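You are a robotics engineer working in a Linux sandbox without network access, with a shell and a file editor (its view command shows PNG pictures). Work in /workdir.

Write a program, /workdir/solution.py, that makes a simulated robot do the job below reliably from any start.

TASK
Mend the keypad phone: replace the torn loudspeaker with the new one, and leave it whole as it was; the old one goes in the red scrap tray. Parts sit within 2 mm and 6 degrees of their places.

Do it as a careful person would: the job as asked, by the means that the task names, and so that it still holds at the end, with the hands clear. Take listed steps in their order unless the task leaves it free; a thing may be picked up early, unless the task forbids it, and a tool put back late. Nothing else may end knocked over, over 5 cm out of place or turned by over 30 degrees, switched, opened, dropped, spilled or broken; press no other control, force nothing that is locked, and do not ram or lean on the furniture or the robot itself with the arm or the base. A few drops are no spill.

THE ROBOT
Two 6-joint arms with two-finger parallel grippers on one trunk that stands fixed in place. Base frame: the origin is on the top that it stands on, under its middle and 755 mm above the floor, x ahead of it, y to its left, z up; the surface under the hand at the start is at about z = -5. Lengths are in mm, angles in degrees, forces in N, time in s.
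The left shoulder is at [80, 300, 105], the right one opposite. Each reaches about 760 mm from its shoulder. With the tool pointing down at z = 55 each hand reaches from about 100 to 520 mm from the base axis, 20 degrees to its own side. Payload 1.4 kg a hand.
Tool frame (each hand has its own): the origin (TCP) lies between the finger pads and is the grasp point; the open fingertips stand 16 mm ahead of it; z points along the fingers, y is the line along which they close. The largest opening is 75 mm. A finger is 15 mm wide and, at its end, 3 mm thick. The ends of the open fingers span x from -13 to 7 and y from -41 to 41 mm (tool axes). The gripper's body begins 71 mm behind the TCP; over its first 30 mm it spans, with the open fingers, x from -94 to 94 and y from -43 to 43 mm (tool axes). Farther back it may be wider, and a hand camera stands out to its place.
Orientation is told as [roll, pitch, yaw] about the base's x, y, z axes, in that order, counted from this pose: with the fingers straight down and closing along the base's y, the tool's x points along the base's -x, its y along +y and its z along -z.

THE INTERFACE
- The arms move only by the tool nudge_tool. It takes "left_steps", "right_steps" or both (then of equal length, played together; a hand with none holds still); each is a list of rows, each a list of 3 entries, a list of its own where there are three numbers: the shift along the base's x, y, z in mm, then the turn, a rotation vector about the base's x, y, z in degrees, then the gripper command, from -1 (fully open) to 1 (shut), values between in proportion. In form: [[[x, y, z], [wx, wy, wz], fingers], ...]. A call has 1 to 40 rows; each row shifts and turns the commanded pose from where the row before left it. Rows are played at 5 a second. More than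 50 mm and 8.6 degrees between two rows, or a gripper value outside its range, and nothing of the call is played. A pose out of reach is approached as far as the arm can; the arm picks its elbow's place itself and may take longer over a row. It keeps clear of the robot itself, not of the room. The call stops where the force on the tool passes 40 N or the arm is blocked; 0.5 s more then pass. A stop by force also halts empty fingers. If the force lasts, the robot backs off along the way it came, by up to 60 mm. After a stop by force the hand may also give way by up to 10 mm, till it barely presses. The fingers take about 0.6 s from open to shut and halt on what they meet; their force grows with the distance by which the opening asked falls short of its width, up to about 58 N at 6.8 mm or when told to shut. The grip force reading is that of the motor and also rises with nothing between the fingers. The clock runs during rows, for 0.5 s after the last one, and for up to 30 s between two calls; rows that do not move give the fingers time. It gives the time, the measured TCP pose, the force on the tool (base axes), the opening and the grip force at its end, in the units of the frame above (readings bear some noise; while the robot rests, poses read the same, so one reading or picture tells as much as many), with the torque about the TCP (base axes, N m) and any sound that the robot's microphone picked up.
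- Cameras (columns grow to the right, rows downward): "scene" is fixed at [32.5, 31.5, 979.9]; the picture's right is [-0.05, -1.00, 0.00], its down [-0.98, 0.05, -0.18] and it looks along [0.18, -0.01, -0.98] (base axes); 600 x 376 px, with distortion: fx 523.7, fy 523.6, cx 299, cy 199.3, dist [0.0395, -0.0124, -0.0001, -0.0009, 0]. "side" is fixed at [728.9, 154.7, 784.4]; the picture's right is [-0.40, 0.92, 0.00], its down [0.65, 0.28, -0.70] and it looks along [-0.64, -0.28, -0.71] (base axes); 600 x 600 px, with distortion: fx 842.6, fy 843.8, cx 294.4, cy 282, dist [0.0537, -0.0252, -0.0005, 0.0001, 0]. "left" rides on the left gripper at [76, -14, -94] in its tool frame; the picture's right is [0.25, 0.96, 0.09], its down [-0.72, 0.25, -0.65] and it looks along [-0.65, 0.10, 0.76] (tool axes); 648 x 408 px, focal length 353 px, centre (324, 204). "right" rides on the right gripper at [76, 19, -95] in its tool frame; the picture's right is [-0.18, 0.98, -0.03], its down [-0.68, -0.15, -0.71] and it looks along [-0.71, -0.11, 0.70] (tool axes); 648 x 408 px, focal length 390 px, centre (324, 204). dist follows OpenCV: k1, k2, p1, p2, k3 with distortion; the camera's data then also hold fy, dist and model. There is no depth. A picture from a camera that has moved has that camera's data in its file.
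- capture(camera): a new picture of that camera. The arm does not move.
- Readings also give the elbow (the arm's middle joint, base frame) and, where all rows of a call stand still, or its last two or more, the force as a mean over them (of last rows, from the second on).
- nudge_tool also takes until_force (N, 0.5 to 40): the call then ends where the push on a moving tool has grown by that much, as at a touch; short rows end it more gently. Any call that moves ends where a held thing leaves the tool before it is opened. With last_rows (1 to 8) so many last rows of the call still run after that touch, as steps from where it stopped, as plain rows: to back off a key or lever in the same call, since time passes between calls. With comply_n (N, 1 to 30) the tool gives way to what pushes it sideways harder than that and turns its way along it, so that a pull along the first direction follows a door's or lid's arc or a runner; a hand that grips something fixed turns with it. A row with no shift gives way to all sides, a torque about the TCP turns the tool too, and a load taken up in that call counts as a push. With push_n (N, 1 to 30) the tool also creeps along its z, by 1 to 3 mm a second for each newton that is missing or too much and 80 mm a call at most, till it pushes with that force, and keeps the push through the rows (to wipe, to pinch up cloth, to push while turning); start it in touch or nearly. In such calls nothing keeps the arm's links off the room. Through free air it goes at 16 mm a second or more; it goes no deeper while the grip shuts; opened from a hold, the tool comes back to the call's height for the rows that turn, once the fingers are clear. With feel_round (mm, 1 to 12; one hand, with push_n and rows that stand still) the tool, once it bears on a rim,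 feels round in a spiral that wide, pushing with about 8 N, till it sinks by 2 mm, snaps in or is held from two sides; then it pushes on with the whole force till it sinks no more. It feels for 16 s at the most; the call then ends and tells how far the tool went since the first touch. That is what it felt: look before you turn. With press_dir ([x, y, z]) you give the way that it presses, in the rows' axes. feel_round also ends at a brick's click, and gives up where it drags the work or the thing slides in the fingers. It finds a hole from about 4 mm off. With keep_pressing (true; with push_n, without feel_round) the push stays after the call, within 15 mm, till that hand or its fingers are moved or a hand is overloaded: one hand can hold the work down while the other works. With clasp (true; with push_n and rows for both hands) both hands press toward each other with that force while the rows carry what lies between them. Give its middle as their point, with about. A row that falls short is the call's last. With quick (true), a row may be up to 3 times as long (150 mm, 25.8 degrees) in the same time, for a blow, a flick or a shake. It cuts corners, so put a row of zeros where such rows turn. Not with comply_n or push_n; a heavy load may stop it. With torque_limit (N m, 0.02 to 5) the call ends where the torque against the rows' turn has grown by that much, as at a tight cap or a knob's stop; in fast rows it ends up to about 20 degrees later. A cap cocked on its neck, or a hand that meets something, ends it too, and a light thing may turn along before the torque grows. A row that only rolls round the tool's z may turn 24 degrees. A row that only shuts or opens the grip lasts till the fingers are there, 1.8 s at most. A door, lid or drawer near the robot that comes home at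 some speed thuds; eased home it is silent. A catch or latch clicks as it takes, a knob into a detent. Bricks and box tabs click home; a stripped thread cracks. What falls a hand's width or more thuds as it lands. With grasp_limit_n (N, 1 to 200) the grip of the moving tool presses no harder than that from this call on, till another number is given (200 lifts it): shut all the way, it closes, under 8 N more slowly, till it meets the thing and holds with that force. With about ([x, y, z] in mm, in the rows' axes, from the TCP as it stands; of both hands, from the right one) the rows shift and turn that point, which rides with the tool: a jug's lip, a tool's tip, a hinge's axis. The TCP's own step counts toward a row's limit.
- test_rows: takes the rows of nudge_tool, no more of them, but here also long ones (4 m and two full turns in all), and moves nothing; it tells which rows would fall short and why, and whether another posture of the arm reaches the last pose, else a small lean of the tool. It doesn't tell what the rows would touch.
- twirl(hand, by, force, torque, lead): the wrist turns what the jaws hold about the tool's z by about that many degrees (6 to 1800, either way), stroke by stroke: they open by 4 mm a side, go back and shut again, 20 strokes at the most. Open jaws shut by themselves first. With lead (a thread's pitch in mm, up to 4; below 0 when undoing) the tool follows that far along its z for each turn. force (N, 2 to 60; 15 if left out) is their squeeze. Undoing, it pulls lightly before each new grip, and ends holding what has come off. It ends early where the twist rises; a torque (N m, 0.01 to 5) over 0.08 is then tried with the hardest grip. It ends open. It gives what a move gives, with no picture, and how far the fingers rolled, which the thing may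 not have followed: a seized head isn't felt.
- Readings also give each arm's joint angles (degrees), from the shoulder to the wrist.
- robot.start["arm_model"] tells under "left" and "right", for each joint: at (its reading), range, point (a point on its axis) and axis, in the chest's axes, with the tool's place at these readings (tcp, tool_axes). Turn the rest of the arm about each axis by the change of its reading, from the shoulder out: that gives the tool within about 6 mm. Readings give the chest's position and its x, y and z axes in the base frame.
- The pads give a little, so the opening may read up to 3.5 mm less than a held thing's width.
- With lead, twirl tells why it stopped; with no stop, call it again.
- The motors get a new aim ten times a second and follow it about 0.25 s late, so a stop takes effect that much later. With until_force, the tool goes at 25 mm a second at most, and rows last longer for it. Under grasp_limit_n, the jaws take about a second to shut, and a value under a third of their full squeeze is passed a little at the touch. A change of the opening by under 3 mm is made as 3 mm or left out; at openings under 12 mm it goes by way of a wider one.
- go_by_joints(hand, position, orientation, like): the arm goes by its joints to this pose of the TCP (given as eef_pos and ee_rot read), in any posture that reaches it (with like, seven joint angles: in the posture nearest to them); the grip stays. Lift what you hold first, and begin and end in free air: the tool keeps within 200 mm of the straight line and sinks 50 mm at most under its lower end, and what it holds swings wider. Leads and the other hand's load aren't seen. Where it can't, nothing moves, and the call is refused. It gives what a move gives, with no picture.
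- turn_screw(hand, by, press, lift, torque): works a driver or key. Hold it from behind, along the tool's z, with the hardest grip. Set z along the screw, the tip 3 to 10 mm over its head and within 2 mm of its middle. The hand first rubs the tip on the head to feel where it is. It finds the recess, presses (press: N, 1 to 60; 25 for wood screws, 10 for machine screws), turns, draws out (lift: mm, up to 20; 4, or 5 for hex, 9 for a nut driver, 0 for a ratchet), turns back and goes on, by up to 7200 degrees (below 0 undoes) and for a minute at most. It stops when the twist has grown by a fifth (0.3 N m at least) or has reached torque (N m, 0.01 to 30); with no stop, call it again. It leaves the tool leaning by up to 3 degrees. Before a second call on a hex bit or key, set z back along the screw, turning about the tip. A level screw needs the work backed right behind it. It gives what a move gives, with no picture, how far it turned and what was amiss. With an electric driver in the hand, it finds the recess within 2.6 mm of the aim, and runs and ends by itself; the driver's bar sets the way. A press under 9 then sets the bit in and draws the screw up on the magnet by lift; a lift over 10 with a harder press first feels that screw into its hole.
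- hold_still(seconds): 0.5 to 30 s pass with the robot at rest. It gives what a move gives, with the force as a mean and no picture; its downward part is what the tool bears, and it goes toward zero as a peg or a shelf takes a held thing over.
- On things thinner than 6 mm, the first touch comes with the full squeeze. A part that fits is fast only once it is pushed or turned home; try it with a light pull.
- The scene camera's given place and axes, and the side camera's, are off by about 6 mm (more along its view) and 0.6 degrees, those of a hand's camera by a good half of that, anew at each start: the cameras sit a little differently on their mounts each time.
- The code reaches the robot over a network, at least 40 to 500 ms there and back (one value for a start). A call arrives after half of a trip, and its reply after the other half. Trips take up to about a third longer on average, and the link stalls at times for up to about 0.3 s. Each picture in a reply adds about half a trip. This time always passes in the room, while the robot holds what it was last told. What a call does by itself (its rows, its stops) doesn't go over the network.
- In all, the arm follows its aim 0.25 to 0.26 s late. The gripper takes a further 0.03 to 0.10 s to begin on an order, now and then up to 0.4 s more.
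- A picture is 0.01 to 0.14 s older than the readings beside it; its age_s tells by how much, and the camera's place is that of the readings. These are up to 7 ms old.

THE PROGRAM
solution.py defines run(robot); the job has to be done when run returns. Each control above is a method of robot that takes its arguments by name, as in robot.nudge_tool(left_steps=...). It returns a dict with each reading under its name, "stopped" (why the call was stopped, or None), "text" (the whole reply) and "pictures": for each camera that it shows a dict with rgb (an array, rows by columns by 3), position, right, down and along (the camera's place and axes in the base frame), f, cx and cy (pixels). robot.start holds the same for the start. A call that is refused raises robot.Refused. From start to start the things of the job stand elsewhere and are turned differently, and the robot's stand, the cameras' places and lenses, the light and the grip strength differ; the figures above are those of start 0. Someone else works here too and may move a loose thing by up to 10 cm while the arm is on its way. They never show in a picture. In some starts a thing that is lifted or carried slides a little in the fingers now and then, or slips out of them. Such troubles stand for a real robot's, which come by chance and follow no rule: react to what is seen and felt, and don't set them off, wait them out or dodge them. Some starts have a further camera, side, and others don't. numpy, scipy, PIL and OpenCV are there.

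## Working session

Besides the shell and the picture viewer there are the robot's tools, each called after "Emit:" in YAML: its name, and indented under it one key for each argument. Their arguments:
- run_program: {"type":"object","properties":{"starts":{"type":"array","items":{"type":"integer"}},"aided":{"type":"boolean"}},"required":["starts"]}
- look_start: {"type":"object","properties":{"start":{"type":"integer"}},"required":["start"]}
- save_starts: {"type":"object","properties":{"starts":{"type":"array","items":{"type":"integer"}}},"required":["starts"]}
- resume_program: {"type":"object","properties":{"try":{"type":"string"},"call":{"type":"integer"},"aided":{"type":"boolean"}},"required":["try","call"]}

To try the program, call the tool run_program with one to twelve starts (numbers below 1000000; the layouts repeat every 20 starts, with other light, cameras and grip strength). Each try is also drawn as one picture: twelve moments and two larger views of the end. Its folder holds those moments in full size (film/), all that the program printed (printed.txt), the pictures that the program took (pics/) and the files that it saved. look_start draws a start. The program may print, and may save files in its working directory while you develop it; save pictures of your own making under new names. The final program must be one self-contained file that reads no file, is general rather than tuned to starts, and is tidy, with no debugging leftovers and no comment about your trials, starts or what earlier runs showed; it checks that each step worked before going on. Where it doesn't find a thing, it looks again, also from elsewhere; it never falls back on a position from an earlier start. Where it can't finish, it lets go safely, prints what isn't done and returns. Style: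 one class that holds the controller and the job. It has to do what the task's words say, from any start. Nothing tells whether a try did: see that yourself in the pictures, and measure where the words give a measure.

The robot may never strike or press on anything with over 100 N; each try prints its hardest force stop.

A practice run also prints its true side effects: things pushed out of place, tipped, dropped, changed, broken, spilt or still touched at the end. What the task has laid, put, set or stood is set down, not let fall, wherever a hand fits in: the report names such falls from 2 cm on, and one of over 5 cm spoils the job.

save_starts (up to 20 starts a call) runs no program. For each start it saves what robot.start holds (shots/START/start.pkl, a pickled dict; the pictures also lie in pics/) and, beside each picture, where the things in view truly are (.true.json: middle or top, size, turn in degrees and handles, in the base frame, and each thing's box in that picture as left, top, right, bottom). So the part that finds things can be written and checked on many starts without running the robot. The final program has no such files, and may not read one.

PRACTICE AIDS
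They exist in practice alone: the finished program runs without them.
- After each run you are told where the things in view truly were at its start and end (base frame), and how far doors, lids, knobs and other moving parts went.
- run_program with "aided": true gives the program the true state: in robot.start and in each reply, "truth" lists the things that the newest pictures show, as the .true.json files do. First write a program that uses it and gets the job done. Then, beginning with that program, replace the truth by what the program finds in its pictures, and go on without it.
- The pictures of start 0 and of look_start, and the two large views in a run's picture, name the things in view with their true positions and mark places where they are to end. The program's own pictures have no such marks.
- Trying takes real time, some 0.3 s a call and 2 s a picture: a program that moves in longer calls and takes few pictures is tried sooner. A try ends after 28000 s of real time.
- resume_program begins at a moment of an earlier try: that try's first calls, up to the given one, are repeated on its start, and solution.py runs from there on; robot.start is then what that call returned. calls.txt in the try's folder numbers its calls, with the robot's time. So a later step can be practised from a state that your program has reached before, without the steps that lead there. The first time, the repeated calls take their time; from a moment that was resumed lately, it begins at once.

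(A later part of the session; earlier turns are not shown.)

```bash
cd /workdir/dev && cat head.py
```

```text
"""Replace the torn loudspeaker of a keypad phone.

The arms' readings are some millimetres and degrees off, so all work is done in the frame of the
repair board as the hand cameras see it: the origin lies on the mat under the phone's middle, x
points to the phone's lens end and z up. Lengths are board units: millimetres at nominal size.
A hand's frame lies between its fingertips and is unturned when it points down and closes along y.
A part's frame lies in the middle of its top face.
"""
import re
from contextlib import suppress
from functools import cache
from itertools import product
from types import SimpleNamespace

import cv2
import numpy as np
from numpy.lib.stride_tricks import sliding_window_view
from numpy.linalg import inv, norm
from scipy.ndimage import gaussian_filter, gaussian_filter1d, maximum_filter
from scipy.spatial.transform import Rotation


# ---------------------------------------------------------------- poses

def pose(position=(0, 0, 0), turn=(0, 0, 0)):
    """A 4 x 4 pose from a position and a rotation vector in degrees."""
    matrix = np.eye(4)
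    matrix[:3, :3] = Rotation.from_rotvec(turn, degrees=True).as_matrix()
    matrix[:3, 3] = position
    return matrix


def turn_of(matrix):
    return Rotation.from_matrix(matrix[:3, :3]).as_rotvec(degrees=True)


def yaw_of(matrix):
    return np.degrees(np.arctan2(matrix[1, 0], matrix[0, 0]))


def tilt_of(matrix):
    return np.degrees(np.arccos(np.clip(matrix[2, 2], -1, 1)))


def transform(matrix, points):
    return np.asarray(points, float) @ matrix[:3, :3].T + matrix[:3, 3]


def scaled(matrix, factor):
    return pose(matrix[:3, 3] * factor, turn_of(matrix))


def change(start, end):
    """The shift and the turn from one pose to another, as six numbers."""
    return np.r_[end[:3, 3] - start[:3, 3], turn_of(end @ inv(start))]


def changed(matrix, by):
    return pose(matrix[:3, 3] + by[:3], turn_of(pose(turn=by[3:]) @ matrix))


def raised(matrix, height):
    return pose((0, 0, height)) @ matrix


# ---------------------------------------------------------------- what things look like
# A thing is a table of marks. A mark is a point on an edge, across which its colour rises, or,
# if it has a width, on a stripe of that colour. A mark with a side shows only from that side.
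# A colour weighs red, green, blue and vividness.

POINT, ALONG, ACROSS, COLOUR, WIDTH, SIDE = slice(0, 3), slice(3, 6), slice(6, 9), slice(9, 13), 13, 14
LIGHT = np.array([.33, .34, .33, 0])
PALE = np.array([.8, .2, 0, 0])
ORANGE = np.array([.6, 0, -.4, 0])
GREEN = np.array([-.7, 1, 0, 0])
BLUE = np.array([-.5, 0, 1, 0])
VIVID = np.array([.1, .1, .1, .8])


def table(points, along, across, colour, width=0, side=0):
    marks = np.zeros((len(points), 15))
    marks[:, POINT], marks[:, ALONG], marks[:, ACROSS] = points, along, across
    marks[:, COLOUR], marks[:, WIDTH], marks[:, SIDE] = colour, width, side
    return marks


def line(start, end, spacing, colour, across=None, **kind):
    """Marks along a line; the colour lies to its left unless another way across is given."""
    way = np.subtract(end, start)
    count = max(round(norm(way) / spacing), 1)
    along = way / norm(way)
    if across is None:
        across = np.cross((0, 0, 1), along)
    return table(start + np.outer((np.arange(count) + .5) / count, way), along, across, colour, **kind)


def rectangle(xs, ys, z, corner, spacing, colour, **kind):
    """Marks along the straight parts of a rounded rectangle."""
    (x0, x1), (y0, y1), c = xs, ys, corner
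    sides = [((x0 + c, y0, z), (x1 - c, y0, z)), ((x1, y0 + c, z), (x1, y1 - c, z)),
             ((x1 - c, y1, z), (x0 + c, y1, z)), ((x0, y1 - c, z), (x0, y0 + c, z))]
    return np.vstack([line(start, end, spacing, colour, **kind) for start, end in sides])


def circle(x, radius, count, colour, **kind):
    angles = np.arange(count) * 2 * np.pi / count
    out = np.c_[np.cos(angles), np.sin(angles), np.zeros(count)]
    return table(radius * out + (x, 0, 0), np.cross((0, 0, 1), out), -out, colour, **kind)


def dots(points, colour, width):
    return np.vstack([table(points, (1, 0, 0), (0, 1, 0), colour, width),
                      table(points, (0, 1, 0), (1, 0, 0), colour, width)])


def finger(side, gap):
    """The outline of an open finger in the hand's frame, in millimetres."""
    knuckle, bend, outer, inner, corner, back = (
        (x, side * (gap / 2 + y), z) for x, y, z in
        [(-6.8, 12.4, 40), (-6.5, 7.5, 27.6), (-6.2, 2.8, 0), (-6.2, 0, 0), (5.1, 0, 0), (22.9, .2, 20)])
    return np.vstack([line(bend, knuckle, 2, VIVID, (0, side, 0))[1:],
                      line(outer, bend, 2, VIVID, (0, side, 0))[1:-1],
                      line(inner, outer, .35, VIVID, (0, 0, -1))[2:-2],
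                      line(inner, corner, 1.4, VIVID, (0, -side, 0))[1:-1],
                      line(corner, back, 2, VIVID, (0, -side, 0))[1:]])


@cache
def hand_shape(gap):
    """Points on the fingers, and a little outside the gripper's body and its camera."""
    corners = [(36, gap / 2, 31), (50, gap / 2, 44), (94, 43, 80), (-94, 43, 80), (-150, 30, 150)]
    half = np.vstack([finger(1, gap)[:, POINT], corners])
    return np.vstack([half, half * (1, -1, 1)])


def underside(length, width, height, corner, colour):
    """A hollow part that lies on its back: its outline and the inner edge of its rim."""
    def ring(inset, z, shade, **kind):
        x, y = length / 2 - inset, width / 2 - inset
        return rectangle((-x, x), (-y, y), z, corner, 3, shade, **kind)
    return np.vstack([ring(0, 0, colour, side=1), ring(.5, -height, colour, side=-1), ring(1.2, 0, LIGHT, width=2.2)])


MAT_EDGE = rectangle((-82.2, 165.9), (-209.1, 209.1), 0, 12, 5, BLUE)
MAT = np.vstack([MAT_EDGE[MAT_EDGE[:, 0] > -80],
                 rectangle((-67.5, 126.2), (60.45, 194.45), 0, 7, 3, PALE, width=1.6),
                 rectangle((-72.6, -18.9), (-194.7, -75.85), 0, 7, 3, PALE, width=1.6)])
INSIDE = np.vstack([line((2, -23.1, 24.1), (53, -23.1, 24.1), 3, GREEN),
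                    line((57, -19, 24.1), (57, 19, 24.1), 3, GREEN),
                    line((53, 23.1, 24.1), (2, 23.1, 24.1), 3, GREEN),
                    line((-15.8, -18, 31.6), (-15.8, 18, 31.6), 2.5, PALE),
                    line((-14, -20.1, 31.6), (-1, -20.1, 31.6), 2.5, BLUE),
                    line((.8, -18, 31.6), (.8, 1, 31.6), 2.5, BLUE),
                    line((-1, 20.1, 31.6), (-14, 20.1, 31.6), 2.5, BLUE)])
COVER = np.vstack([rectangle((-61.2, 61.2), (-26.55, 26.55), 0, 9, 3.5, ORANGE, side=1),
                   rectangle((-62.05, 62.05), (-27.1, 27.1), -14.6, 9, 3.5, ORANGE, side=-1),
                   rectangle((37.45, 53.95), (-9.9, 9.9), 0, 4, 2, -PALE),
                   circle(45.75, 3.7, 10, LIGHT, width=.8),
                   *[line((x, -10, 0), (x, 10, 0), 4, -PALE, width=1.4) for x in 13.6 + 3.37 * np.arange(6)]])
SHIELD = np.vstack([rectangle((-24.8, 24.8), (-22.1, 22.1), -1.7, 4, 3, PALE),
                    dots([(3.5 * i - 17.05, 3.54 * (j - 2.5), 0) for i, j in np.ndindex(6, 6)], -LIGHT, 1.6),
                    circle(14.85, 3.7, 12, LIGHT, width=.7),
                    circle(14.85, 3.1, 12, -LIGHT)])
TORN_SPEAKER = np.vstack([circle(0, 11.3, 24, ORANGE, width=1.5), circle(0, 10.55, 48, -PALE)])
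NEW_SPEAKER = np.vstack([circle(0, 11.3, 36, PALE, width=1.5), circle(0, 10.55, 36, -PALE),
                         circle(0, 3.65, 20, LIGHT)])
COVER_BACK = underside(124, 54, 14.6, 9, ORANGE)
SHIELD_BACK = underside(51, 45, 9, 4, PALE)
TORN_BACK = circle(0, 11.6, 48, ORANGE)
NEW_BACK = circle(0, 11.6, 48, GREEN)


def placed(marks, position):
    return marks + np.r_[position, np.zeros(12)]


# ---------------------------------------------------------------- finding things in pictures
# "seen" is always the pose of a thing in the camera's frame.

def prepare(picture):
    rgb = picture['rgb'].astype(np.float32)
    axes = Rotation.from_matrix(np.c_[picture['right'], picture['down'], picture['along']])
    return dict(picture, layers=np.dstack([rgb, np.ptp(rgb, axis=2)]),
                camera=pose(picture['position'], axes.as_rotvec(degrees=True)))


def project(view, points):
    xy = points[..., :2] / np.maximum(points[..., 2:], 1)
    if 'dist' in view:
        square = np.minimum((xy ** 2).sum(-1, keepdims=True), 1.5)
        xy = xy * (1 + view['dist'][0] * square + view['dist'][1] * square ** 2)
    return xy * (view['f'], view.get('fy', view['f'])) + (view['cx'], view['cy'])


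def sample(view, pixels):
    return cv2.remap(view['layers'], pixels.astype(np.float32), None, cv2.INTER_LINEAR,
                     borderMode=cv2.BORDER_REPLICATE)


def in_sight(view, seen, marks):
    points = transform(seen, marks[:, POINT])
    pixels = project(view, points)
    rows, columns = view['rgb'].shape[:2]
    facing = ((inv(seen)[:3, 3] - marks[:, POINT]) * marks[:, ACROSS]).sum(1) * marks[:, SIDE] >= 0
    return marks[facing & (points[:, 2] > 20) & (pixels > 3).all(1) & (pixels < (columns - 4, rows - 4)).all(1)]


def measure(view, seen, marks, reach):
    """Seek each mark within so many pixels across it. Gives pixels, normals and weights."""
    points = transform(seen, marks[:, POINT])
    pixels = project(view, points)
    along = project(view, points + marks[:, ALONG] @ seen[:3, :3].T) - pixels
    along /= norm(along, axis=1, keepdims=True)
    normals = along[:, ::-1] * (1, -1)
    zoom = ((project(view, points + marks[:, ACROSS] @ seen[:3, :3].T) - pixels) * normals).sum(1)
    normals[zoom < 0] *= -1

    margin = 18
    offsets = np.arange(-2 * reach - margin, 2 * reach + margin + 1) / 2
    grid = pixels[:, None] + offsets[None, :, None] * normals[:, None]
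    profiles = sum(sample(view, grid + k * along[:, None]) for k in (-1, 0, 1)) / 3
    slopes = 2 * gaussian_filter1d((profiles * marks[:, None, COLOUR]).sum(2), 1.6, axis=1, order=1)

    stripe = marks[:, WIDTH, None] > 0
    half = stripe * np.round(marks[:, WIDTH] * abs(zoom)).clip(2, 12).astype(int)[:, None]
    steps = np.arange(margin - 1, len(offsets) - margin + 1)
    rise = np.take_along_axis(slopes, steps - half, 1)
    fall = np.take_along_axis(slopes, steps + half, 1) * np.where(stripe, -1, 1)
    before, middle, after = sliding_window_view(rise + fall, 3, axis=1).transpose(2, 0, 1)
    strength = np.minimum(rise, fall)[:, 1:-1] * ((middle > before) & (middle >= after))
    offsets = offsets[margin:-margin]
    best = np.arange(len(marks)), np.argmax(strength * np.exp(-.5 * (offsets / reach) ** 2), axis=1)
    peaks = offsets + (.25 * (after - before) / np.maximum(2 * middle - before - after, 1e-6)).clip(-.5, .5)
    return pixels + peaks[best][:, None] * normals, normals, np.clip((strength[best] - 3) / 9, 0, 1)


def misfit(view, seen, marks, pixels, normals, centre):
    """How far the marks lie from where they were found, and how a shift or a turn changes that."""
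    points = transform(seen, marks[:, POINT])
    gradient = np.c_[normals, -(normals * points[:, :2]).sum(1) / points[:, 2]] * (view['f'] / points[:, 2:])
    errors = ((project(view, points) - pixels) * normals).sum(1)
    return errors, np.c_[gradient, np.radians(np.cross(points - centre, gradient))]


def fit(view, guess, marks, reaches, doubt, pivot=(0, 0, 0)):
    """Refine a pose. The doubt is the guess's likely error in shift and in turn about the pivot."""
    seen = guess
    prior = np.diag(np.repeat(doubt, 3) ** -2.)
    for reach in reaches:
        shown = in_sight(view, seen, marks)
        if len(shown) < 10:
            return SimpleNamespace(seen=guess, hits=0, share=0)
        pixels, normals, quality = measure(view, seen, shown, reach)
        for spread in np.geomspace(reach, max(.5, reach / 8), 6):
            centre = transform(seen, pivot)
            errors, jacobian = misfit(view, seen, shown, pixels, normals, centre)
            weights = quality / (1 + (errors / spread) ** 2) ** 2 / spread ** 2
            drift = np.r_[centre - transform(guess, pivot), turn_of(seen @ inv(guess))]
            step = -np.linalg.solve((jacobian.T * weights) @ jacobian + prior,
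                                    jacobian.T @ (weights * errors) + prior @ drift)
            seen = pose(centre + step[:3], step[3:]) @ pose(-centre) @ seen
    hits = int(((abs(errors) < 1) & (quality > 0)).sum())
    return SimpleNamespace(seen=seen, hits=hits, share=hits / max(len(shown), .6 * len(marks)))


def best_of(fits):
    return max(fits, key=lambda found: found.hits)


def locate(view, guess, marks, pivot, unsure):
    """Fit near a guess, unless the marks fit far better when it is off by up to so many degrees."""
    near = fit(view, guess, marks, (14, 7, 3, 2), (unsure, unsure / 3), pivot)
    if near.hits > .7 * len(in_sight(view, near.seen, marks)):
        return near
    far = best_of(fit(view, pose(turn=turn) @ guess, marks, (40, 28, 14, 7, 3, 2), (2.5 * unsure, unsure), pivot)
                  for turn in product(np.linspace(-unsure, unsure, 2 + unsure // 5), repeat=3))
    return far if far.hits > 1.1 * near.hits + 20 else near


def search(view, guesses, marks, radius, step, yaws, count=1):
    """Slide and turn a face in its plane from each guess that faces the camera. Gives the best poses."""
    marks = marks[marks[:, 2] > -2]
    points, stripe = marks[:, POINT], marks[:, WIDTH, None] > 0
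    reach = marks[:, ACROSS] * (marks[:, WIDTH, None] / 2 + step)
    probes = np.array([points + reach * ~stripe, points - reach, points + np.where(stripe, reach, -reach)])
    inner, border = int(radius / step), int(norm(probes, axis=2).max() / step) + 1
    turned = [np.round(transform(pose(turn=(0, 0, yaw)), probes) / step).astype(int) + border for yaw in yaws]
    axis = np.arange(-inner - border, inner + border + 1) * step
    plane = np.dstack(np.meshgrid(axis, axis, [0], indexing='ij'))
    colours, kinds = np.unique(marks[:, COLOUR].astype(np.float32), axis=0, return_inverse=True)
    found = []
    for guess in guesses:
        if inv(guess)[2, 3] < .2 * norm(guess[:3, 3]):
            continue
        layers = (sample(view, project(view, transform(guess, plane))) @ colours.T).transpose(2, 0, 1).copy()
        windows = sliding_window_view(layers, (2 * inner + 1,) * 2, axis=(1, 2))
        shades = (windows[kinds.ravel(), cells[..., 0], cells[..., 1]] for cells in turned)
        scores = np.array([gaussian_filter((on - np.maximum(beside, opposite)).clip(-10, 25).mean(0), .6)
                           for on, beside, opposite in shades])
        peaks = np.argwhere(scores == maximum_filter(scores, 5))
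        for k, i, j in peaks[np.argsort(-scores[tuple(peaks.T)])[:count]]:
            found.append((scores[k, i, j], guess @ pose(((i - inner) * step, (j - inner) * step, 0), (0, 0, yaws[k]))))
    return [seen for _, seen in sorted(found, key=lambda entry: -entry[0])[:count]]


def rim_is_brown(view, seen):
    """The torn loudspeaker has a brown rim, the new one a white rim."""
    rim = transform(seen, circle(0, 11.3, 36, PALE)[None, :, POINT])
    red, _, blue, _ = np.median(sample(view, project(view, rim))[0], axis=0)
    return red > 1.3 * blue
```

```bash
cd /workdir/dev && sed -n 1,340p tail.py
```

```text
# ---------------------------------------------------------------- the job

FINGERTIPS = pose((0, 0, -16))  # from the TCP, in mm
FULL_GAP = 75                   # mm
CLEAR = 42                      # a height at which things pass over the phone and the tray
STIFFNESS = np.repeat([1.4, .175], [4, 3])  # N m for each degree that a joint is off its aim
TRIES = 12


class Trouble(Exception):
    """A step did not work."""


class PhoneRepair:
    def __init__(self, robot):
        self.robot = robot
        self.state = robot.start
        self.chest = np.array(robot.start['chest position'])
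        self.board = None  # the board's rough pose in the base frame
        self.arms = [SimpleNamespace(
            name=name,
            home=self.tcp(name),
            aim=self.tcp(name),  # the commanded TCP pose
            lag=np.zeros(6),     # how far the aim lies from where the free arm rests
            fingers=-1,
            model=robot.start['arm_model'][name],
            scale=1,             # mm to a board unit
            mount=None,          # the hand's pose in its camera's frame, in mm
            bias=np.zeros(6),    # from the hand's pose as read to its true pose
        ) for name in ('right', 'left')]

        def part(name, size, marks, back, seat, rest, depth, squeeze, over=None, offset=0):
            return SimpleNamespace(
                name=name, size=np.array(size), round=over is None,
                faces=[(marks, pose()), (back, pose((0, 0, -size[2]), (180, 0, 0)))],
                seat=pose(seat), rest=pose((*rest, size[2])), pose=pose(seat),
                over=over,                # the part that it hides when it is in its seat
                offset=offset,            # how far from its middle it is pulled off
                depth=depth,              # how far the fingertips go below its top
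                squeeze=squeeze,
                grip=None, span=size[1])  # its pose in the hand, and the width that is gripped

        self.torn = part('torn loudspeaker', (24, 24, 7), TORN_SPEAKER, TORN_BACK, (22, 0, 31), (-45, -65), 5, 15)
        self.torn.faces[1] = TORN_BACK, pose()  # it is scrapped whichever way up it lies
        self.new = part('new loudspeaker', (24, 24, 7), NEW_SPEAKER, NEW_BACK, (22, 0, 31), (-45, -65), 5, 15)
        self.new.pose = pose((-46, -135, 15))
        self.shield = part('shield', (50, 44, 9), SHIELD, SHIELD_BACK, (31.05, 0, 33.9), (-39, 88), 6.5, 30,
                           over=self.torn, offset=-12)
        self.cover = part('back cover', (124, 54, 14.6), COVER, COVER_BACK, (0, 0, 36.8), (59, 94), 8, 30,
                          over=self.shield)
        self.sound = None  # what clips were last heard to do: 'snap' home or 'pop' free
        self.tray = pose((57, -135, 11))
        self.landmarks = np.vstack([MAT, placed(COVER, self.cover.seat[:3, 3])])

    # ------------------------------------------------------------ moving

    def tcp(self, name):
        turn = Rotation.from_euler('xyz', self.state[name + '_ee_rot'], degrees=True)
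        return pose(self.state[name + '_eef_pos'], turn.as_rotvec(degrees=True))

    def read(self, what):
        return self.state[f'{self.arm.name}_{what}']

    def hand_as_read(self):
        return scaled(inv(self.board) @ self.tcp(self.arm.name) @ FINGERTIPS, 1 / self.arm.scale)

    def hand(self):
        return changed(self.hand_as_read(), self.arm.bias)

    def tcp_for(self, hand, arm):
        return self.board @ scaled(changed(hand, -arm.bias), arm.scale) @ inv(FINGERTIPS)

    def command(self, aim, pace=20, **options):
        """Move the commanded pose in a straight line. Tells whether all rows were played."""
        arm = self.arm
        way = change(arm.aim, aim)
        count = int(np.clip(np.ceil(max(norm(way[:3]) / pace, norm(way[3:]) / 5)), 1, 40))
        row = [(way[:3] / count).tolist(), (way[3:] / count).tolist(), arm.fingers]
        self.state = self.robot.nudge_tool(**{arm.name + '_steps': [row] * count}, **options)
        self.sound = (re.findall(r'\b(snap|pop)\b', self.state['text']) or [self.sound])[-1]
        played = not self.state['stopped'] and 'out of reach' not in self.state['text']
        arm.aim = aim if played else self.tcp(arm.name)
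        return played

    def kinematics(self, arm, angles):
        """The TCP's pose at these joint angles, and how a degree of each joint changes it."""
        link, joints = pose(self.chest), []
        for point, axis, at, angle in zip(arm.model['point'], arm.model['axis'], arm.model['at'], angles):
            joints.append((transform(link, point), link[:3, :3] @ axis))
            link = link @ pose(point, np.multiply(axis, angle - at)) @ pose(np.negative(point))
        tcp = link @ pose(arm.model['tcp'], turn_of(arm.home))
        rates = [np.r_[np.radians(np.cross(axis, tcp[:3, 3] - point)), axis] for point, axis in joints]
        return tcp, np.transpose(rates)

    def reaches(self, arm, hand):
        angles, (low, high) = arm.model['at'], np.transpose(arm.model['range'])
        for _ in range(25):
            tcp, jacobian = self.kinematics(arm, angles)
            miss = change(tcp, self.tcp_for(hand, arm))
            if norm(miss) < .1:
                return True
            angles = np.clip(angles + np.linalg.lstsq(jacobian, miss, None)[0].clip(-15, 15), low + 3, high - 3)
        return False

    def reachable(self, hand):
        """The pose with the least outward lean of the fingers that brings it within reach."""
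        out = hand[:3, 3] - transform(inv(self.board), self.chest + self.arm.model['point'][0])
        axis = np.cross(out, (0, 0, 1)) / norm(out[:2])
        for lean in range(0, 31, 2):
            leaning = changed(hand, np.r_[0, 0, 0, lean * axis])
            if self.reaches(self.arm, leaning):
                return leaning
        raise Trouble(f'the {self.arm.name} arm does not reach that far')

    def move(self, goal, within=3, pace=20):
        """Bring the hand to a pose in free air, correcting for its soft joints."""
        goal = self.reachable(goal)
        arm, target = self.arm, self.tcp_for(goal, self.arm)
        far = norm(change(self.hand(), goal)[:3]) > 12
        aim = changed(target, arm.lag * (.5 if far else 1))
        for _ in range(15):
            if not self.command(aim, pace):
                raise Trouble(f'the {arm.name} arm was stopped')
            arm.lag = change(self.tcp(arm.name), aim).clip(-15, 15)
            miss = change(self.hand(), goal)
            if norm(miss[:3]) < within and norm(miss[3:]) < within:
                break
            aim = changed(target, arm.lag)

    def give(self):
        """How far the aim must shift and turn for each newton that the hand is to pull straight up."""
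        jacobian = self.kinematics(self.arm, self.read('joint angles'))[1]
        return jacobian @ (np.degrees(jacobian[2]) / 1000 / STIFFNESS)

    def touch_down(self):
        """Lower the hand till it bears on something with a few newtons."""
        for _ in range(15):
            self.command(raised(self.arm.aim, -3), pace=1.5)
            if change(self.tcp(self.arm.name), self.arm.aim)[2] < min(self.arm.lag[2], -1) - 6:
                return
        raise Trouble('nothing is felt under the hand')

    def ease(self):
        self.command(changed(self.tcp(self.arm.name), self.arm.lag))

    def open_to(self, width):
        self.arm.fingers = max(1 - 2 * width * self.arm.scale / FULL_GAP, -1)
        self.command(self.arm.aim)

    def shut(self, squeeze):
        self.arm.fingers = 1
        self.command(self.arm.aim, grasp_limit_n=squeeze)

    def rise_to(self, height):
        hand = self.hand()
        if hand[2, 3] < height - 2:
            self.move(raised(hand, height - hand[2, 3]), within=2, pace=10)

    def travel(self, goal, within=3):
        """Take the empty hand over the work to a pose."""
        self.rise_to(CLEAR + 8)
        if goal[2, 3] < CLEAR + 8:
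            self.move(raised(goal, CLEAR + 8 - goal[2, 3]))
        self.move(goal, within)

    def withdraw(self):
        if norm(change(self.arm.aim, self.arm.home)) > 1:
            self.rise_to(CLEAR + 30)
            self.arm.fingers = -1
            self.command(self.arm.home, pace=30)

    def use(self, arm):
        if arm is not self.arm:
            self.withdraw()
            self.arm = arm

    def headroom(self, arm, *places):
        """A score for how high above these places the arm can go with its hand pointing down."""
        return sum(self.reaches(arm, pose((*place[:2, 3], z))) for place in places for z in range(10, 80, 10))

    def choose_arm(self, *places):
        self.use(max(self.arms, key=lambda arm: (self.headroom(arm, *places), arm is self.arm)))

    def clash(self, part, hand, gap):
        """A score for how far the hand would be inside the things that stand round a part."""
        blocks = [(self.tray, (96, 110), 22), (self.tray, (68, 84), 4), (pose(), (148, 64), 24),
                  (pose((-27, 0, 0)), (56, 40), 32), (inv(self.board), (180, 120), 900)]  # tray, phone, battery, trunk
        blocks += [(other.pose, other.size[:2], other.pose[2, 3])
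                   for other in (self.torn, self.new, self.shield, self.cover) if other is not part]
        points = transform(hand, hand_shape(gap))
        ground = np.where(points[:, 0] > 190, 90., 0)  # appliances stand behind the mat
        for place, sides, top in blocks:
            ground[(2 * abs(transform(inv(place), points)[:, :2]) < sides).all(1)] = top
        return (ground - points[:, 2] - 2).clip(0, 5).max()

    # ------------------------------------------------------------ seeing

    def capture(self, camera):
        return prepare(self.robot.capture(camera=camera)['pictures'][camera])

    def find_board(self):
        for camera in ('scene', 'side') * 2:
            if camera not in self.robot.start['pictures']:
                continue
            view = self.capture(camera)
            bench = inv(view['camera']) @ pose((280, 0, 0))
            guesses = search(view, [scaled(bench, 1 / size) for size in np.arange(.84, 1.2, .06)],
                             MAT_EDGE[::4], 240, 8, range(-180, 180, 3), 14)
            found = best_of(fit(view, guess, self.landmarks, (8, 4, 2), (30, 1)) for guess in guesses)
            if found.share > .55:
                ray = view['camera'][:3, :3] @ found.seen[:3, 3]
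                scale = -view['camera'][2, 3] / ray[2]
                self.board = pose(view['camera'][:3, 3] + scale * ray, (0, 0, yaw_of(view['camera'] @ found.seen)))
                for arm in self.arms:
                    arm.scale = scale
                return
        raise Trouble('the repair board is not to be seen')

    def camera(self):
        return self.hand() @ inv(scaled(self.arm.mount, 1 / self.arm.scale))

    def take_bearing(self, seen):
        self.arm.bias = change(self.hand_as_read(), inv(seen) @ scaled(self.arm.mount, 1 / self.arm.scale))

    def look(self, unsure=2):
        """Take a picture from the hand, and learn from the board in it where the hand truly is."""
        view = self.capture(self.arm.name)
        found = locate(view, inv(self.camera()), self.landmarks, self.hand()[:3, 3], unsure)
        view['hits'] = found.hits
        if found.hits > 40:
            self.take_bearing(found.seen)
        return view

    def recognise(self, view, part, guesses, share=.55):
        """The part's pose, if that share of the marks on one of its faces shows near a guessed pose."""
        camera = self.camera()
        yaws = [0] if part.round else np.arange(-6, 7, 1.5)
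        for marks, face in part.faces:
            fits = [fit(view, seen, marks, (5, 3, 2), (5, 8))
                    for guess in guesses for seen in search(view, [inv(camera) @ guess @ face], marks, 9, .6, yaws)]
            fits = [found for found in fits if found.share >= share and (camera @ found.seen)[2, 3] > -3
                    and (not part.round or rim_is_brown(view, found.seen) == (part is self.torn))]
            if fits:
                there = camera @ best_of(fits).seen @ inv(face)
                return there @ pose(turn=(0, 0, yaw_of(inv(there) @ part.pose))) if part.round else there
            share = max(share, .7)
        return None

    def scan(self, view, part):
        """The part's pose, if it lies flat far round its last place, or leans or stands near it."""
        camera, step = self.camera(), 1 if part.round else 2
        x, y = part.pose[:2, 3]
        heading = (0, 0, yaw_of(part.pose))
        flat = [inv(camera) @ pose((x, y, part.size[2] + z)) for z in (-2, 6)]
        propped = [inv(camera) @ pose((x + dx, y + dy, z), heading) @ pose(turn=(*tilt, 0))
                   for dx, dy, z in product((-15, 15), (-35, 0, 35), part.size[2] + np.array([8, 18, 28]))
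                   for tilt in product(range(-90, 91, 15), (-85, -55, -25, 0, 25, 55, 85)) if norm(tilt) < 96]
        for marks, face in part.faces:
            guesses = (search(view, flat, marks, 150, step, [0] if part.round else range(-180, 180, 4), 12)
                       + search(view, propped, marks, 22, step, [0] if part.round else range(-30, 31, 5), 30))
            there = self.recognise(view, part, [camera @ seen @ inv(face) for seen in guesses], .6)
            if there is not None:
                return there
        return None

    def find(self, part):
        """Look for a part from above its last place, then from elsewhere. Gives the view that shows it."""
        for shift in [(-5, 0, 20), (-30, 0, 70), (-60, 100, 70), (-60, -100, 70), (30, 50, 70), (30, -50, 70)]:
            x, y, z = part.pose[:3, 3] + shift
            vantage = pose((x, y, np.clip(z, CLEAR + 8, 90)))
            self.rise_to(min(vantage[2, 3], CLEAR + 22))
            if not self.headroom(self.arm, vantage):
                self.choose_arm(vantage)
            self.arm.fingers = -1
            try:
                self.travel(vantage)
            except Trouble:
                continue
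            view = self.look()
            there = self.recognise(view, part, [part.pose], .65)
            if there is None:
                there = self.scan(view, part)
            if there is not None:
                part.pose = there
                return view
        raise Trouble(f'the {part.name} is not to be seen')

    def find_tray(self, view):
        """Look for the red tray round its last place. Tells whether all of it shows."""
        step = 3
        axis = np.arange(-168, 169, step)
        plane = np.dstack(np.meshgrid(axis, axis, [4])) + self.tray[:3, 3]
        pixels = project(view, transform(inv(self.camera()), plane))
        red, green, blue = cv2.remap(view['layers'], pixels.astype(np.float32), None, cv2.INTER_LINEAR).T[:3]
        mask = cv2.medianBlur((red > 1.4 * np.maximum(green, blue) + 15).T.astype(np.uint8), 3)
        mask[(abs(transform(inv(self.cover.pose), plane)[..., :2]) < (80, 45)).all(2)] = 0
        densest = np.argmax(gaussian_filter(mask.astype(float), 30 / step, mode='constant'))
        mask[norm(plane - plane.reshape(-1, 3)[densest], axis=2) > 90] = 0
        if mask.sum() * step ** 2 < 1500:
            return False
        middle, sides, _ = cv2.minAreaRect(plane[mask > 0, :2].astype(np.float32))
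        whole = min(sides) > 62 and max(sides) > 78
        if whole:
            self.tray = pose((*middle, self.tray[2, 3]))
        return whole

    def find_fingers(self):
        """Find the fingers' outline in the hand's camera, against the board seen from several places."""
        arm, views = self.arm, []
        outline = np.vstack([finger(side, self.read('finger_gap')) for side in (1, -1)])
        for place in [(-30, 0, 85), (-40, 25, 60), (-25, -20, 60), (-10, 10, 70), (-50, 40, 80), (0, -10, 85)]:
            self.move(pose(place), within=6, pace=30)
            if arm.mount is None:
                arm.mount = inv(self.capture(arm.name)['camera']) @ self.tcp(arm.name) @ FINGERTIPS
            views.append(self.look(unsure=8))
            if len(views) < 3 or views[-1]['hits'] < 170:
                continue
            brightest = dict(views[0], layers=np.max([view['layers'] for view in views], axis=0))
            found = best_of(fit(brightest, pose(shift) @ arm.mount, outline, (20, 10, 5, 2), (6, .3))
                            for shift in product((-6, 0, 6), (-6, 0, 6), (-12, 0, 12)))
            if found.share > .7:
                camera, arm.mount = self.camera(), found.seen
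                self.take_bearing(inv(camera))
                return
        raise Trouble(f'the {arm.name} camera does not show the board and the fingers')

    def calibrate(self):
        """Learn where the fingertips are, and the board's size by touching the phone with them."""
        arm, top = self.arm, self.cover.seat
        self.find_fingers()
        self.shut(20)
        self.move(raised(top, 10))
        self.touch_down()
        self.look()
        camera, hand = self.camera(), self.hand()
        lowest = transform(hand, [(-5.6, 0, 0), (5.6, 0, 0)])[:, 2].min()
        arm.scale *= (camera[2, 3] - lowest) / (camera[2, 3] - top[2, 3])
```

```bash
cd /workdir/dev && sed -n 340,660p tail.py
```

```text
        arm.scale *= (camera[2, 3] - lowest) / (camera[2, 3] - top[2, 3])
        self.take_bearing(inv(camera))
        self.rise_to(CLEAR + 12)

    # ------------------------------------------------------------ handling

    def holds(self, part):
        return self.arm.fingers == 1 and abs(self.read('finger_gap') / self.arm.scale - part.span + 1) < 4

    def lies_at(self, part, place, within):
        miss = change(part.pose, place)
        return norm(miss[:2]) < within and abs(miss[2]) < within and norm(miss[3:]) < 3 * within

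    def check_grip(self, part):
        """Check that the part is still held. Tells whether it shows well enough to say how it lies."""
        view = self.look()
        hand = self.hand()
        part.pose = hand @ part.grip
        if not self.holds(part):
            raise Trouble(f'the {part.name} slipped from the fingers')
        slid = [hand @ pose((0, 0, down), (0, pitch, 0)) @ part.grip for down in (0, -4) for pitch in range(-24, 25, 6)]
        for guesses in ([part.pose], slid):
            there = self.recognise(view, part, guesses, .75)
            if there is not None:
                part.pose, part.grip = there, inv(hand) @ there
                return True
        return False

    def bring(self, part, place, **how):
        self.move(place @ inv(part.grip), **how)

    def close_on(self, part):
        self.shut(part.squeeze)
        part.grip = inv(self.hand()) @ part.pose
        self.check_grip(part)

    def pick(self, part, offset=0):
        """Grip a part across its width, so far along it from its middle."""
        def above(height):
            return pose(part.pose[:3, 3], (0, 0, yaw_of(part.pose))) @ pose((offset, 0, height))

        if part.round:
            part.pose = part.pose @ pose(turn=(0, 0, -yaw_of(part.pose)))
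        part.span = part.size[1]
        awkward = (tilt_of(part.pose) > 12 or abs(yaw_of(part.pose)) > 45
                   or self.clash(part, above(-part.depth), part.span + 12))
        if awkward and not self.lies_at(part, part.seat, 4):
            self.retrieve(part)
            raise Trouble(f'the {part.name} lay awkwardly')
        self.open_to(part.span + 12)
        self.travel(above(6), within=2)
        there = self.recognise(self.look(), part, [part.pose])
        if there is None:
            raise Trouble(f'the {part.name} has moved')
        part.pose = there
        self.move(above(3), within=1.5, pace=5)
        for again in range(5):
            if again:
                self.open_to(part.span + 8)
            self.move(above(-part.depth), within=1, pace=4)
            self.close_on(part)
            along, _, depth = transform(part.grip, (offset, 0, 0))
            if abs(along) < 2 and -1 < depth - part.depth < part.size[2] / 5:
                return
        raise Trouble(f'the {part.name} gives no good grip')

    def grasps(self, part):
        """The ways to grip a part as it lies, each with its cost."""
        turns = [pose(turn=(0, 0, yaw)) @ pose(turn=(0, pitch, 0))
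                 for yaw in range(-180, 180, 15 if part.round else 90) for pitch in range(-180, 180, 5)]
        offsets = [0]
        if part is self.cover:
            turns += [pose(turn=(roll, 0, 0)) @ pose(turn=(0, 0, yaw)) for roll in (90, -90) for yaw in (0, 180)]
            offsets += [40, -40]
        for turn, offset in product(turns, offsets):
            span = part.size[1] if part.round else abs(turn[:3, 1]) @ part.size
            surface = .5 / (abs(turn[:3, 2]) / part.size).max()
            grasp = pose((offset, 0, -part.size[2] / 2)) @ turn @ pose((0, 0, max(surface - 12, -1.5)))
            hand = part.pose @ grasp
            if span < 60 and tilt_of(hand) < 46 and abs(yaw_of(hand)) < 100:
                cost = .3 * tilt_of(turn) + .05 * abs(yaw_of(hand)) + 30 * abs(hand[2, 1]) + .3 * abs(offset)
                for room in (12, 5):
                    yield SimpleNamespace(cost=cost - room + 10 * self.clash(part, hand, round(span + room)),
                                          hand=hand, grasp=grasp, span=span, room=room)

    def cheapest(self, ways, arms):
        """The cheapest way whose hand pose one of the arms reaches. That arm is used from here on."""
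        for way, arm in product(sorted(ways, key=lambda way: way.cost), arms):
            if self.reaches(arm, way.hand) and self.reaches(arm, way.hand @ pose((0, 0, 20))):
                self.use(arm)
                return way
        raise Trouble('no arm reaches that far')

    def retrieve(self, part):
        """Grip a part that has fallen, however it lies."""
        way = self.cheapest(self.grasps(part), sorted(self.arms, key=lambda arm: arm is not self.arm))
        part.span = way.span
        self.open_to(way.span + way.room)
        for go, height in [(self.travel, 35), (self.move, 18)]:
            go(part.pose @ way.grasp @ pose((0, 0, height)), within=2)
            there = self.recognise(self.look(unsure=5), part, [part.pose])
            if there is not None:
                part.pose = there
        self.move(part.pose @ way.grasp @ pose((0, 0, 14)), within=1.5, pace=5)
        self.move(part.pose @ way.grasp, within=2, pace=4)
        self.close_on(part)

    def pull(self, part):
        """Pull the held part straight up, ever harder, till its clips let go."""
        start, height, give = self.arm.aim, self.hand()[2, 3], self.give()
        self.sound = None
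        for force in np.arange(2, 33, 1.5):
            if not self.command(changed(start, give * force), pace=2) or not self.holds(part):
                part.squeeze = min(part.squeeze + 10, 55)
                raise Trouble(f'the fingers slid off the {part.name}')
            if self.sound == 'pop' or self.hand()[2, 3] > height + 8:
                return
        raise Trouble(f'the {part.name} does not come off')

    def push(self):
        """Push straight down, ever harder, till clips snap."""
        start, give = self.arm.aim, self.give()
        for force in np.arange(2, 31, 2):
            if self.sound == 'snap' or not self.command(changed(start, -give * force), pace=3):
                return

    def press(self, place):
        """Push on a place with the shut fingers."""
        self.shut(20)
        self.travel(raised(place, 10), within=2)
        self.touch_down()
        self.push()
        self.ease()
        self.rise_to(CLEAR + 8)

    def carry(self, part, place):
        """Take the held part over the work to above a place."""
        for stop in (self.hand() @ part.grip, place):
            lowest = transform(stop, list(product((-.5, .5), (-.5, .5), (0, -1))) * part.size)[:, 2].min()
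            self.bring(part, raised(stop, CLEAR - lowest), pace=8)
            self.check_grip(part)

    def release(self, part):
        self.ease()
        self.open_to(part.span + 10)
        if tilt_of(self.hand()) > 20:
            self.move(self.hand() @ pose((0, 0, 25)), pace=5)
        self.rise_to(CLEAR + 8)

    def lay(self, part, place):
        self.bring(part, raised(place, 6), pace=6)
        self.touch_down()
        part.pose = self.hand() @ part.grip
        self.release(part)

    def lay_aside(self, part):
        """Lay the held part down near its resting place, as upright and straight as the hand can turn it."""
        downhill = -part.grip[2, :2] / norm(part.grip[2, :2])
        edge = np.r_[downhill / 2, -1] * part.size

        def tipped(yaw, angle):
            pivot = edge if angle < 180 else edge * (0, 0, .5)
            flat = pose(part.rest[:3, 3] * (1, 1.2, 1), (0, 0, yaw))
            return flat @ pose(pivot, angle * np.cross((0, 0, 1), (*downhill, 0))) @ pose(-pivot)

        ways = []
        for yaw, angle in product(range(-180, 180, 10), [*range(0, 101, 5), 180]):
            hand = tipped(yaw, angle) @ inv(part.grip)
            if tilt_of(hand) < 66 and abs(yaw_of(hand)) < 100:
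                cost = angle + .05 * abs(yaw) + 40 * self.clash(part, hand, round(part.span + 10))
                ways.append(SimpleNamespace(cost=cost, hand=hand, yaw=yaw, angle=angle))
        way = self.cheapest(ways, [self.arm])
        place = tipped(way.yaw, way.angle)
        self.carry(part, pose(place[:3, 3], turn_of(part.pose)))
        self.carry(part, place)
        self.bring(part, raised(place, 6), pace=6)
        self.touch_down()
        if 55 < way.angle < 180:  # roll it over its lower edge; it turns between the loosened fingers
            self.shut(4)
            start = self.arm.aim
            for angle in range(way.angle - 10, 25, -10):
                shift = change(way.hand, tipped(way.yaw, angle) @ inv(part.grip))[:3]
                self.command(pose(self.board[:3, :3] @ shift * self.arm.scale) @ start, pace=3)
        part.pose = tipped(way.yaw, 0) if way.angle < 180 else place
        self.release(part)

    def align(self, part, place, within):
        """Steer the held part to a pose by sight."""
        arm = self.arm
        self.bring(part, place, within=1.5, pace=4)
        for _ in range(12):
            self.check_grip(part)
            goal = self.reachable(place @ inv(part.grip))
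            miss = change(self.hand(), goal)
            if norm(miss[:2]) < within and abs(miss[2]) < 1 + within and norm(miss[3:]) < 2 * within:
                break
            self.command(changed(arm.aim, change(self.tcp(arm.name), self.tcp_for(goal, arm))), pace=3)
        arm.lag = change(self.tcp(arm.name), arm.aim).clip(-15, 15)

    def seat(self, part):
        """Set the held part between its pegs and, if it has clips, push it home."""
        self.sound = None
        self.align(part, raised(part.seat, 12), 1)
        for _ in range(4):
            self.align(part, raised(part.seat, 5), .5)
            self.touch_down()
            self.check_grip(part)
            if self.sound == 'snap' or self.lies_at(part, raised(part.seat, 0 if part.round else 1.2), 1.3):
                if not part.round:
                    self.push()
                break
        self.release(part)

    def phone_stayed(self, part):
        """Take a pulled part aside. Tells whether what it covered is still in the holder."""
        for stop in (pose((20, 62, 0)), part.rest):
            self.carry(part, stop)
            if self.recognise(self.look(), part.over, [part.over.seat], .35) is not None:
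                return True
        return False

    def let_go(self, part):
        """Free the hand after trouble; a part that it has lifted is first laid aside."""
        if self.arm.fingers == 1 and part.grip is not None:
            part.pose = self.hand() @ part.grip
        if self.holds(part) and not self.lies_at(part, part.seat, 4):
            self.lay_aside(part)
        else:
            self.release(part)

    # ------------------------------------------------------------ the steps
    # Each step tells whether its part is seen to be in place, and otherwise takes it there.

    def take_off(self, part):
        self.choose_arm(part.pose, part.rest)
        self.find(part)
        if self.lies_at(part, part.rest, 15):
            return True
        clipped = self.lies_at(part, part.seat, 5)
        self.pick(part, part.offset if clipped else 0)
        if clipped:
            self.pull(part)
            if not self.phone_stayed(part):
                self.carry(part, part.seat)
                self.seat(part)
                if self.sound != 'snap':
                    self.press(part.seat @ pose((1.6 * part.offset, 0, 0)))
                raise Trouble('the phone came out of its holder')
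        self.carry(part, part.rest)
        self.lay(part, part.rest)
        return False

    def scrap(self, part):
        self.choose_arm(part.pose, self.tray)
        self.find_tray(self.find(part))
        if norm(change(part.pose, self.tray)[:3]) < 30 and part.pose[2, 3] < self.tray[2, 3] + 8:
            return True
        self.choose_arm(part.pose, self.tray)
        self.pick(part)
        for shift in [(-35, 0, 0), (-85, 30, 0), (-60, -50, 0), (10, 40, 0)]:
            self.carry(part, pose(shift) @ self.tray)
            if self.find_tray(self.look()):
                self.carry(part, self.tray)
                self.lay(part, self.tray)
                return False
        raise Trouble('the scrap tray is not to be seen')

    def put_in(self, part):
        self.choose_arm(part.pose, part.seat)
        self.find(part)
        if not part.round and self.sound != 'snap' and self.lies_at(part, raised(part.seat, 2), 2.5):
            self.press(part.seat)
            self.find(part)
        if self.lies_at(part, part.seat, 1.5 if part.round or self.sound == 'snap' else .7):
            return True
        self.pick(part)
        if not part.round and self.lies_at(part, part.seat, 3):
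            self.pull(part)
        self.carry(part, part.seat)
        self.seat(part)
        return False

    def attempt(self, step, part):
        self.sound = None
        self.landmarks = MAT if part is self.cover or step == self.take_off else np.vstack([MAT, INSIDE])
        for _ in range(TRIES):
            try:
                if step(part):
                    return
            except (Trouble, self.robot.Refused) as trouble:
                print(f'Trying again: {trouble}.')
                with suppress(Trouble):
                    self.let_go(part)
        raise Trouble(f'the {part.name} does not go to its place')

    def get_ready(self):
        self.find_board()
        for arm in sorted(self.arms, key=lambda arm: self.headroom(arm, self.cover.seat, self.cover.rest)):
            self.use(arm)
            self.calibrate()

    def run(self):
        steps = [('take off', self.take_off, self.cover), ('take off', self.take_off, self.shield),
                 ('scrap', self.scrap, self.torn), ('put in', self.put_in, self.new),
                 ('put back', self.put_in, self.shield), ('put back', self.put_in, self.cover)]
        try:
            self.get_ready()
            while steps:
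                self.attempt(*steps[0][1:])
                del steps[0]
            print('The phone is mended.')
        except (Trouble, self.robot.Refused) as trouble:
            print(f'Giving up: {trouble}.')
            print('Not done:', '; '.join(f'{words} the {part.name}' for words, _, part in steps))
        with suppress(Trouble, self.robot.Refused):
            self.withdraw()


def run(robot):
    PhoneRepair(robot).run()
```

```bash
cd /workdir/dev && cat drop.py dbg.py ag.sh stub.py smoke.py dr.py
```

```text
"""dev: let parts fall in mid carry to practise the recovery"""
import dbg,sol,traceback
from dbg import *
def job(plan,seed):
    """plan: {step index: [path lengths or None]}"""
    def go(d):
        rng=np.random.default_rng(seed); st=dict(step=-1,left=[],path=0)
        att,cmd,pick=d.attempt,d.command,d.pick
        def attempt(step,part):
            st['step']=[('take_off','b'),('take_off','s'),('scrap','t'),('put_in','n'),('put_in','s'),('put_in','b')].index((step.__name__,part.name[0])); st['part']=part
            st['left']=list(plan.get(st['step'],[])); return att(step,part)
        def command(aim,*a,**k):
            by=[f.name for f in traceback.extract_stack()]
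            if st['left'] and 'carry' in by and 'turn_over' not in by:
                p=st['part']; y0=(d.hand()@p.grip)[1,3]; way=change(d.arm.aim,aim); y1=y0+(d.board[:3,1]@way[:3])/d.arm.scale; y=st['left'][0]
                if min(y0,y1)<y<max(y0,y1) and abs(y1-y0)>12:
                    st['left'].pop(0); cmd(changed(d.arm.aim,way*(y-y0)/(y1-y0)),*a,**k)
                    d.say('DROP',p.name,six(d.hand()@p.grip)); print(f'drop {p.name} at {y}')
                    d.arm.fingers=max(1-2*(p.width+10)*d.arm.scale/75,-1); cmd(changed(d.arm.aim,way*6/norm(way[:3])),2)
                    d.arm.fingers=1-2*max(p.width-16,4)*d.arm.scale/75; cmd(d.arm.aim); d.arm.fingers=1; d.arm.aim=d.tcp(d.arm.name)
                    return False
            return cmd(aim,*a,**k)
        d.attempt,d.command=attempt,command
        d.run()
    return go
def which(robot):
    """layout number, from the truth"""
    c=lambda t:np.array([x for x in t if x['name']=='new loudspeaker'][0]['centre'][:2])
    P=[(205,-163),(231,-162),(211,-200),(219,-122),(225,-93),(197,-198),(179,-139),(215,-137),(223,-220),(173,-134),(245,-207),(169,-208)]
    return int(np.argmin(norm(np.array(P)-c(robot.start['truth']),axis=1)))
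def again(robot,run,call,step,last=None,plan={},steps=1):
    """go on with step number `step` from any call of a logged try; last = the part's last known position"""
    L=pickle.load(open(f'/workdir/runs/{run}/dbg.pkl','rb')); robot.start.setdefault('arm_model',L['arm_model']); robot.start.setdefault('pictures',{'scene':0})
    def go(d):
        old=pickle.loads(L['snaps'][max(n for n in L['snaps'] if n<=call)]); d.board,d.arms,d.tray=old['board'],old['arms'],old['tray']; d.robot.n=call
        for n in('cover','shield','torn','new'): getattr(d,n).pose=old[n].pose
        for a in d.arms:
            m=[m for m in L['moves'] if m['n']<=call and m['arm']==a.name]; k=[k for k in L['looks'] if k['n']<=call and k['arm']==a.name]
            if m: a.aim=m[-1]['aim']; a.lag=change(m[-1]['tcp'],a.aim); a.fingers=max(1-2*m[-1]['gap']/75,-1); a.last=m[-1]['n']
            else: a.last=0
            if k: a.bias=k[-1]['bias']
        d.arm=max(d.arms,key=lambda a:a.last)
        S=[(d.take_off,d.cover),(d.take_off,d.shield),(d.scrap,d.torn),(d.put_in,d.new),(d.put_in,d.shield),(d.put_in,d.cover)]
        if last is not None: S[step][1].pose=pose(last)
        def rest():
            try:
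                for s in S[step:step+steps]: d.attempt(*s); print('step done')
            except Trouble as t: print('Giving up',t)
        d.run=rest; job(plan,0)(d)
    dbg.run(robot,go)
"""dev wrapper: logs everything"""
import sys,pickle,time,traceback,functools,importlib
import numpy as np
import sol
from sol import *
np.set_printoptions(precision=1,suppress=True,linewidth=250,floatmode='fixed')
THINGS=('new loudspeaker','torn loudspeaker','phone body','back cover','speaker shield','scrap tray','repair board','phone battery')
def six(T): return None if T is None else np.r_[T[:3,3],turn_of(T)]
class Spy:
    def __init__(s,r): s.r=r; s.start=r.start; s.Refused=r.Refused; s.n=0; s.truth={}
    def __getattr__(s,k):
        def f(**kw):
            o=getattr(s.r,k)(**kw); s.n+=1
            for t in o.get('truth',[]): s.truth[t['name']]=t
            return o
        return f
class Dbg(PhoneRepair):
    def __init__(s,robot):
        super().__init__(Spy(robot)); s.moves=[]; s.looks=[]; s.snaps={}; s.depth=0
    def say(s,*a): print(f'{s.robot.n:4d}'+' '*(s.depth+1),*a)
    def command(s,aim,*a,**k):
        ok=super().command(aim,*a,**k); r=s.state
        s.moves.append(dict(n=s.robot.n,arm=s.arm.name,aim=aim,tcp=s.tcp(s.arm.name),hand=s.hand(),q=s.read('joint angles'),F=s.read('ft_force'),M=s.read('moment'),gap=s.read('finger_gap'),gf=s.read('grasp_force'),t=r['clock'],by=[f.name for f in traceback.extract_stack() if f.filename.endswith('sol.py')]))
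        ex=[l for l in r['text'].split('\n') if not l.startswith(('left_','right_','chest','clock')) and 'joints allow' not in l]
        if ex or not ok: s.say('!!',r['stopped'],ex,'F',s.read('ft_force'),'lag',change(s.tcp(s.arm.name),aim)[:3])
        return ok
    def look(s,*a,**k):
        b=s.arm.bias.copy(); g=inv(s.camera()); v=super().look(*a,**k); v['n']=s.robot.n
        s.looks.append(dict(n=s.robot.n,arm=s.arm.name,guess=g,seen=inv(s.camera()),hand=s.hand(),scale=s.arm.scale,bias=s.arm.bias,nmarks=len(s.landmarks),hits=v['hits'],parts=[],truth={k:t for k,t in s.robot.truth.items() if k in THINGS}))
        s.say('look',s.arm.name[0],'hits',v['hits'],'hand',six(s.hand()),'dbias',s.arm.bias-b,'gap',s.read('finger_gap'))
        return v
    def recognise(s,view,part,guesses,*a,**k):
        keep=[]; old=sol.best_of
        def spy(f): keep.append(old(f)); return keep[-1]
        sol.best_of=spy
        try: T=super().recognise(view,part,guesses,*a,**k)
        finally: sol.best_of=old
        if keep:
            if 'n' in view: s.looks[-1]['parts'].append(dict(name=part.name,seen=keep[-1].seen,share=keep[-1].share,ok=T is not None,guess=guesses[0]))
            s.say('   see',part.name,f'{keep[-1].share:.2f}',six(T),'' if T is None else f'inhand {six(inv(s.hand())@T)}')
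        return T
    def cheapest(s,ways,arms):
        w=super().cheapest(ways,arms); s.say('way',s.arm.name,{k:(six(v) if np.ndim(v) else round(float(v),1)) for k,v in vars(w).items()}); return w
    def snap(s):
        s.snaps.setdefault(s.robot.n,pickle.dumps({k:v for k,v in s.__dict__.items() if k not in('robot','state','moves','looks','snaps','depth','attempt','command','run')}))
def wrap(name):
    f=getattr(PhoneRepair,name)
    def g(s,*a,**k):
        if s.depth==0: s.snap()
        s.say('>',name,*[x.name for x in a if hasattr(x,'name')],f"t={s.state['clock']}"); s.depth+=1
        try: return f(s,*a,**k)
        finally:
            if name=='calibrate': s.say('scale',round(s.arm.scale,4),'bias',s.arm.bias,'cam',inv(s.arm.mount)[:3,3])
            if name=='find_board': s.say('scale',round(s.arm.scale,4),six(s.board))
            s.depth-=1
    setattr(Dbg,name,g)
for n in 'find_board calibrate attempt find pick carry lay seat press withdraw pull let_go retrieve lay_aside release'.split():
    if hasattr(PhoneRepair,n): wrap(n)
def run(robot,job=None,resume=None):
    out=sys.stdout; sys.stdout=open('out.txt','w',buffering=1); d=Dbg(robot) if not resume else None
    if resume:
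        L=pickle.load(open(f'/workdir/runs/{resume[0]}/dbg.pkl','rb')); robot.start.setdefault('arm_model',L['arm_model']); robot.start.setdefault('pictures',{'scene':0})
        d=Dbg(robot); d.__dict__.update(pickle.loads(L['snaps'][resume[1]])); d.robot.n=resume[1]
    t=time.time()
    try: (job or Dbg.run)(d)
    except Exception: traceback.print_exc(file=sys.stdout)
    pickle.dump(dict(moves=d.moves,looks=d.looks,snaps=d.snaps,arm_model=robot.start['arm_model'],chest=robot.start['chest position']),open('dbg.pkl','wb'))
    sys.stdout.close(); sys.stdout=out
    L=open('out.txt').read().split('\n')
    print('\n'.join([l[:110] for l in L if l and not l[:4].strip().isdigit() and l[0]!=' '][-4:]),f"\ncalls {d.robot.n} looks {len(d.looks)} sim {d.state['clock']} real {time.time()-t:.0f} clicks {sum('snap' in l for l in L)}")
#!/bin/bash
# ag.sh "args of drop.again" [TRIES]
cat > /workdir/solution.py <<F
import sys; sys.path.insert(0,'/workdir/dev')
import drop,sol
sol.TRIES=${2:-5}
def run(robot): drop.again(robot,$1)
F
import sys; sys.path.insert(0,'/workdir/dev')
from dbg import run
"""runs solution.py on a fake robot till its first move"""
import sys,pickle,os,importlib.util
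os.chdir('/tmp')
class R:
    class Refused(Exception): pass
    start=pickle.load(open('/workdir/shots/0/start.pkl','rb')); start['truth']=[dict(name='new loudspeaker',centre=[205,-163,0])]
    def capture(s,camera): return s.start
    def nudge_tool(s,**k): print('reached first move',file=sys.stderr); os._exit(0)
sys.path.insert(0,'/workdir'); import solution; solution.run(R())
"""drops of a batch: where the part landed, and the troubles after"""
from ov import *
import data,re,itertools
NM={'back cover':'back cover','shield':'speaker shield','torn loudspeaker':'torn loudspeaker','new loudspeaker':'new loudspeaker'}
for run in [os.path.basename(x) for x in sorted(glob.glob(f'/workdir/runs/{sys.argv[1]}*'))]:
    W,s=data.board(int(run[9:])%20); L=log(run); print(run); out=[]
    for l in open(f'/workdir/runs/{run}/out.txt'):
        m=re.match(r'\s*(\d+)\s+DROP (.*) \[(.*)\]',l)
        if m:
            ks=[k for k in L['looks'] if k['n']>int(m[1])]; t=ks[0]['truth'].get(NM[m[2]]) if ks else None
            out.append(f"\n  {m[1]} {m[2][:4]} y={float(m[3].split()[1]):.0f} -> "+(f"{(transform(inv(W),t['centre'])/s).round()} tilt {t['tilt']} yaw {t['yaw']-yaw_of(W)+90:.0f}" if t else '?'))
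        elif l.startswith(('Trying','Giving','The ph')): out.append('|'+' '.join(l.split()[-3:]))
    print(*[k+(f'x{n}' if n>1 else '') for k,n in ((k,len(list(g))) for k,g in itertools.groupby(out))])
```

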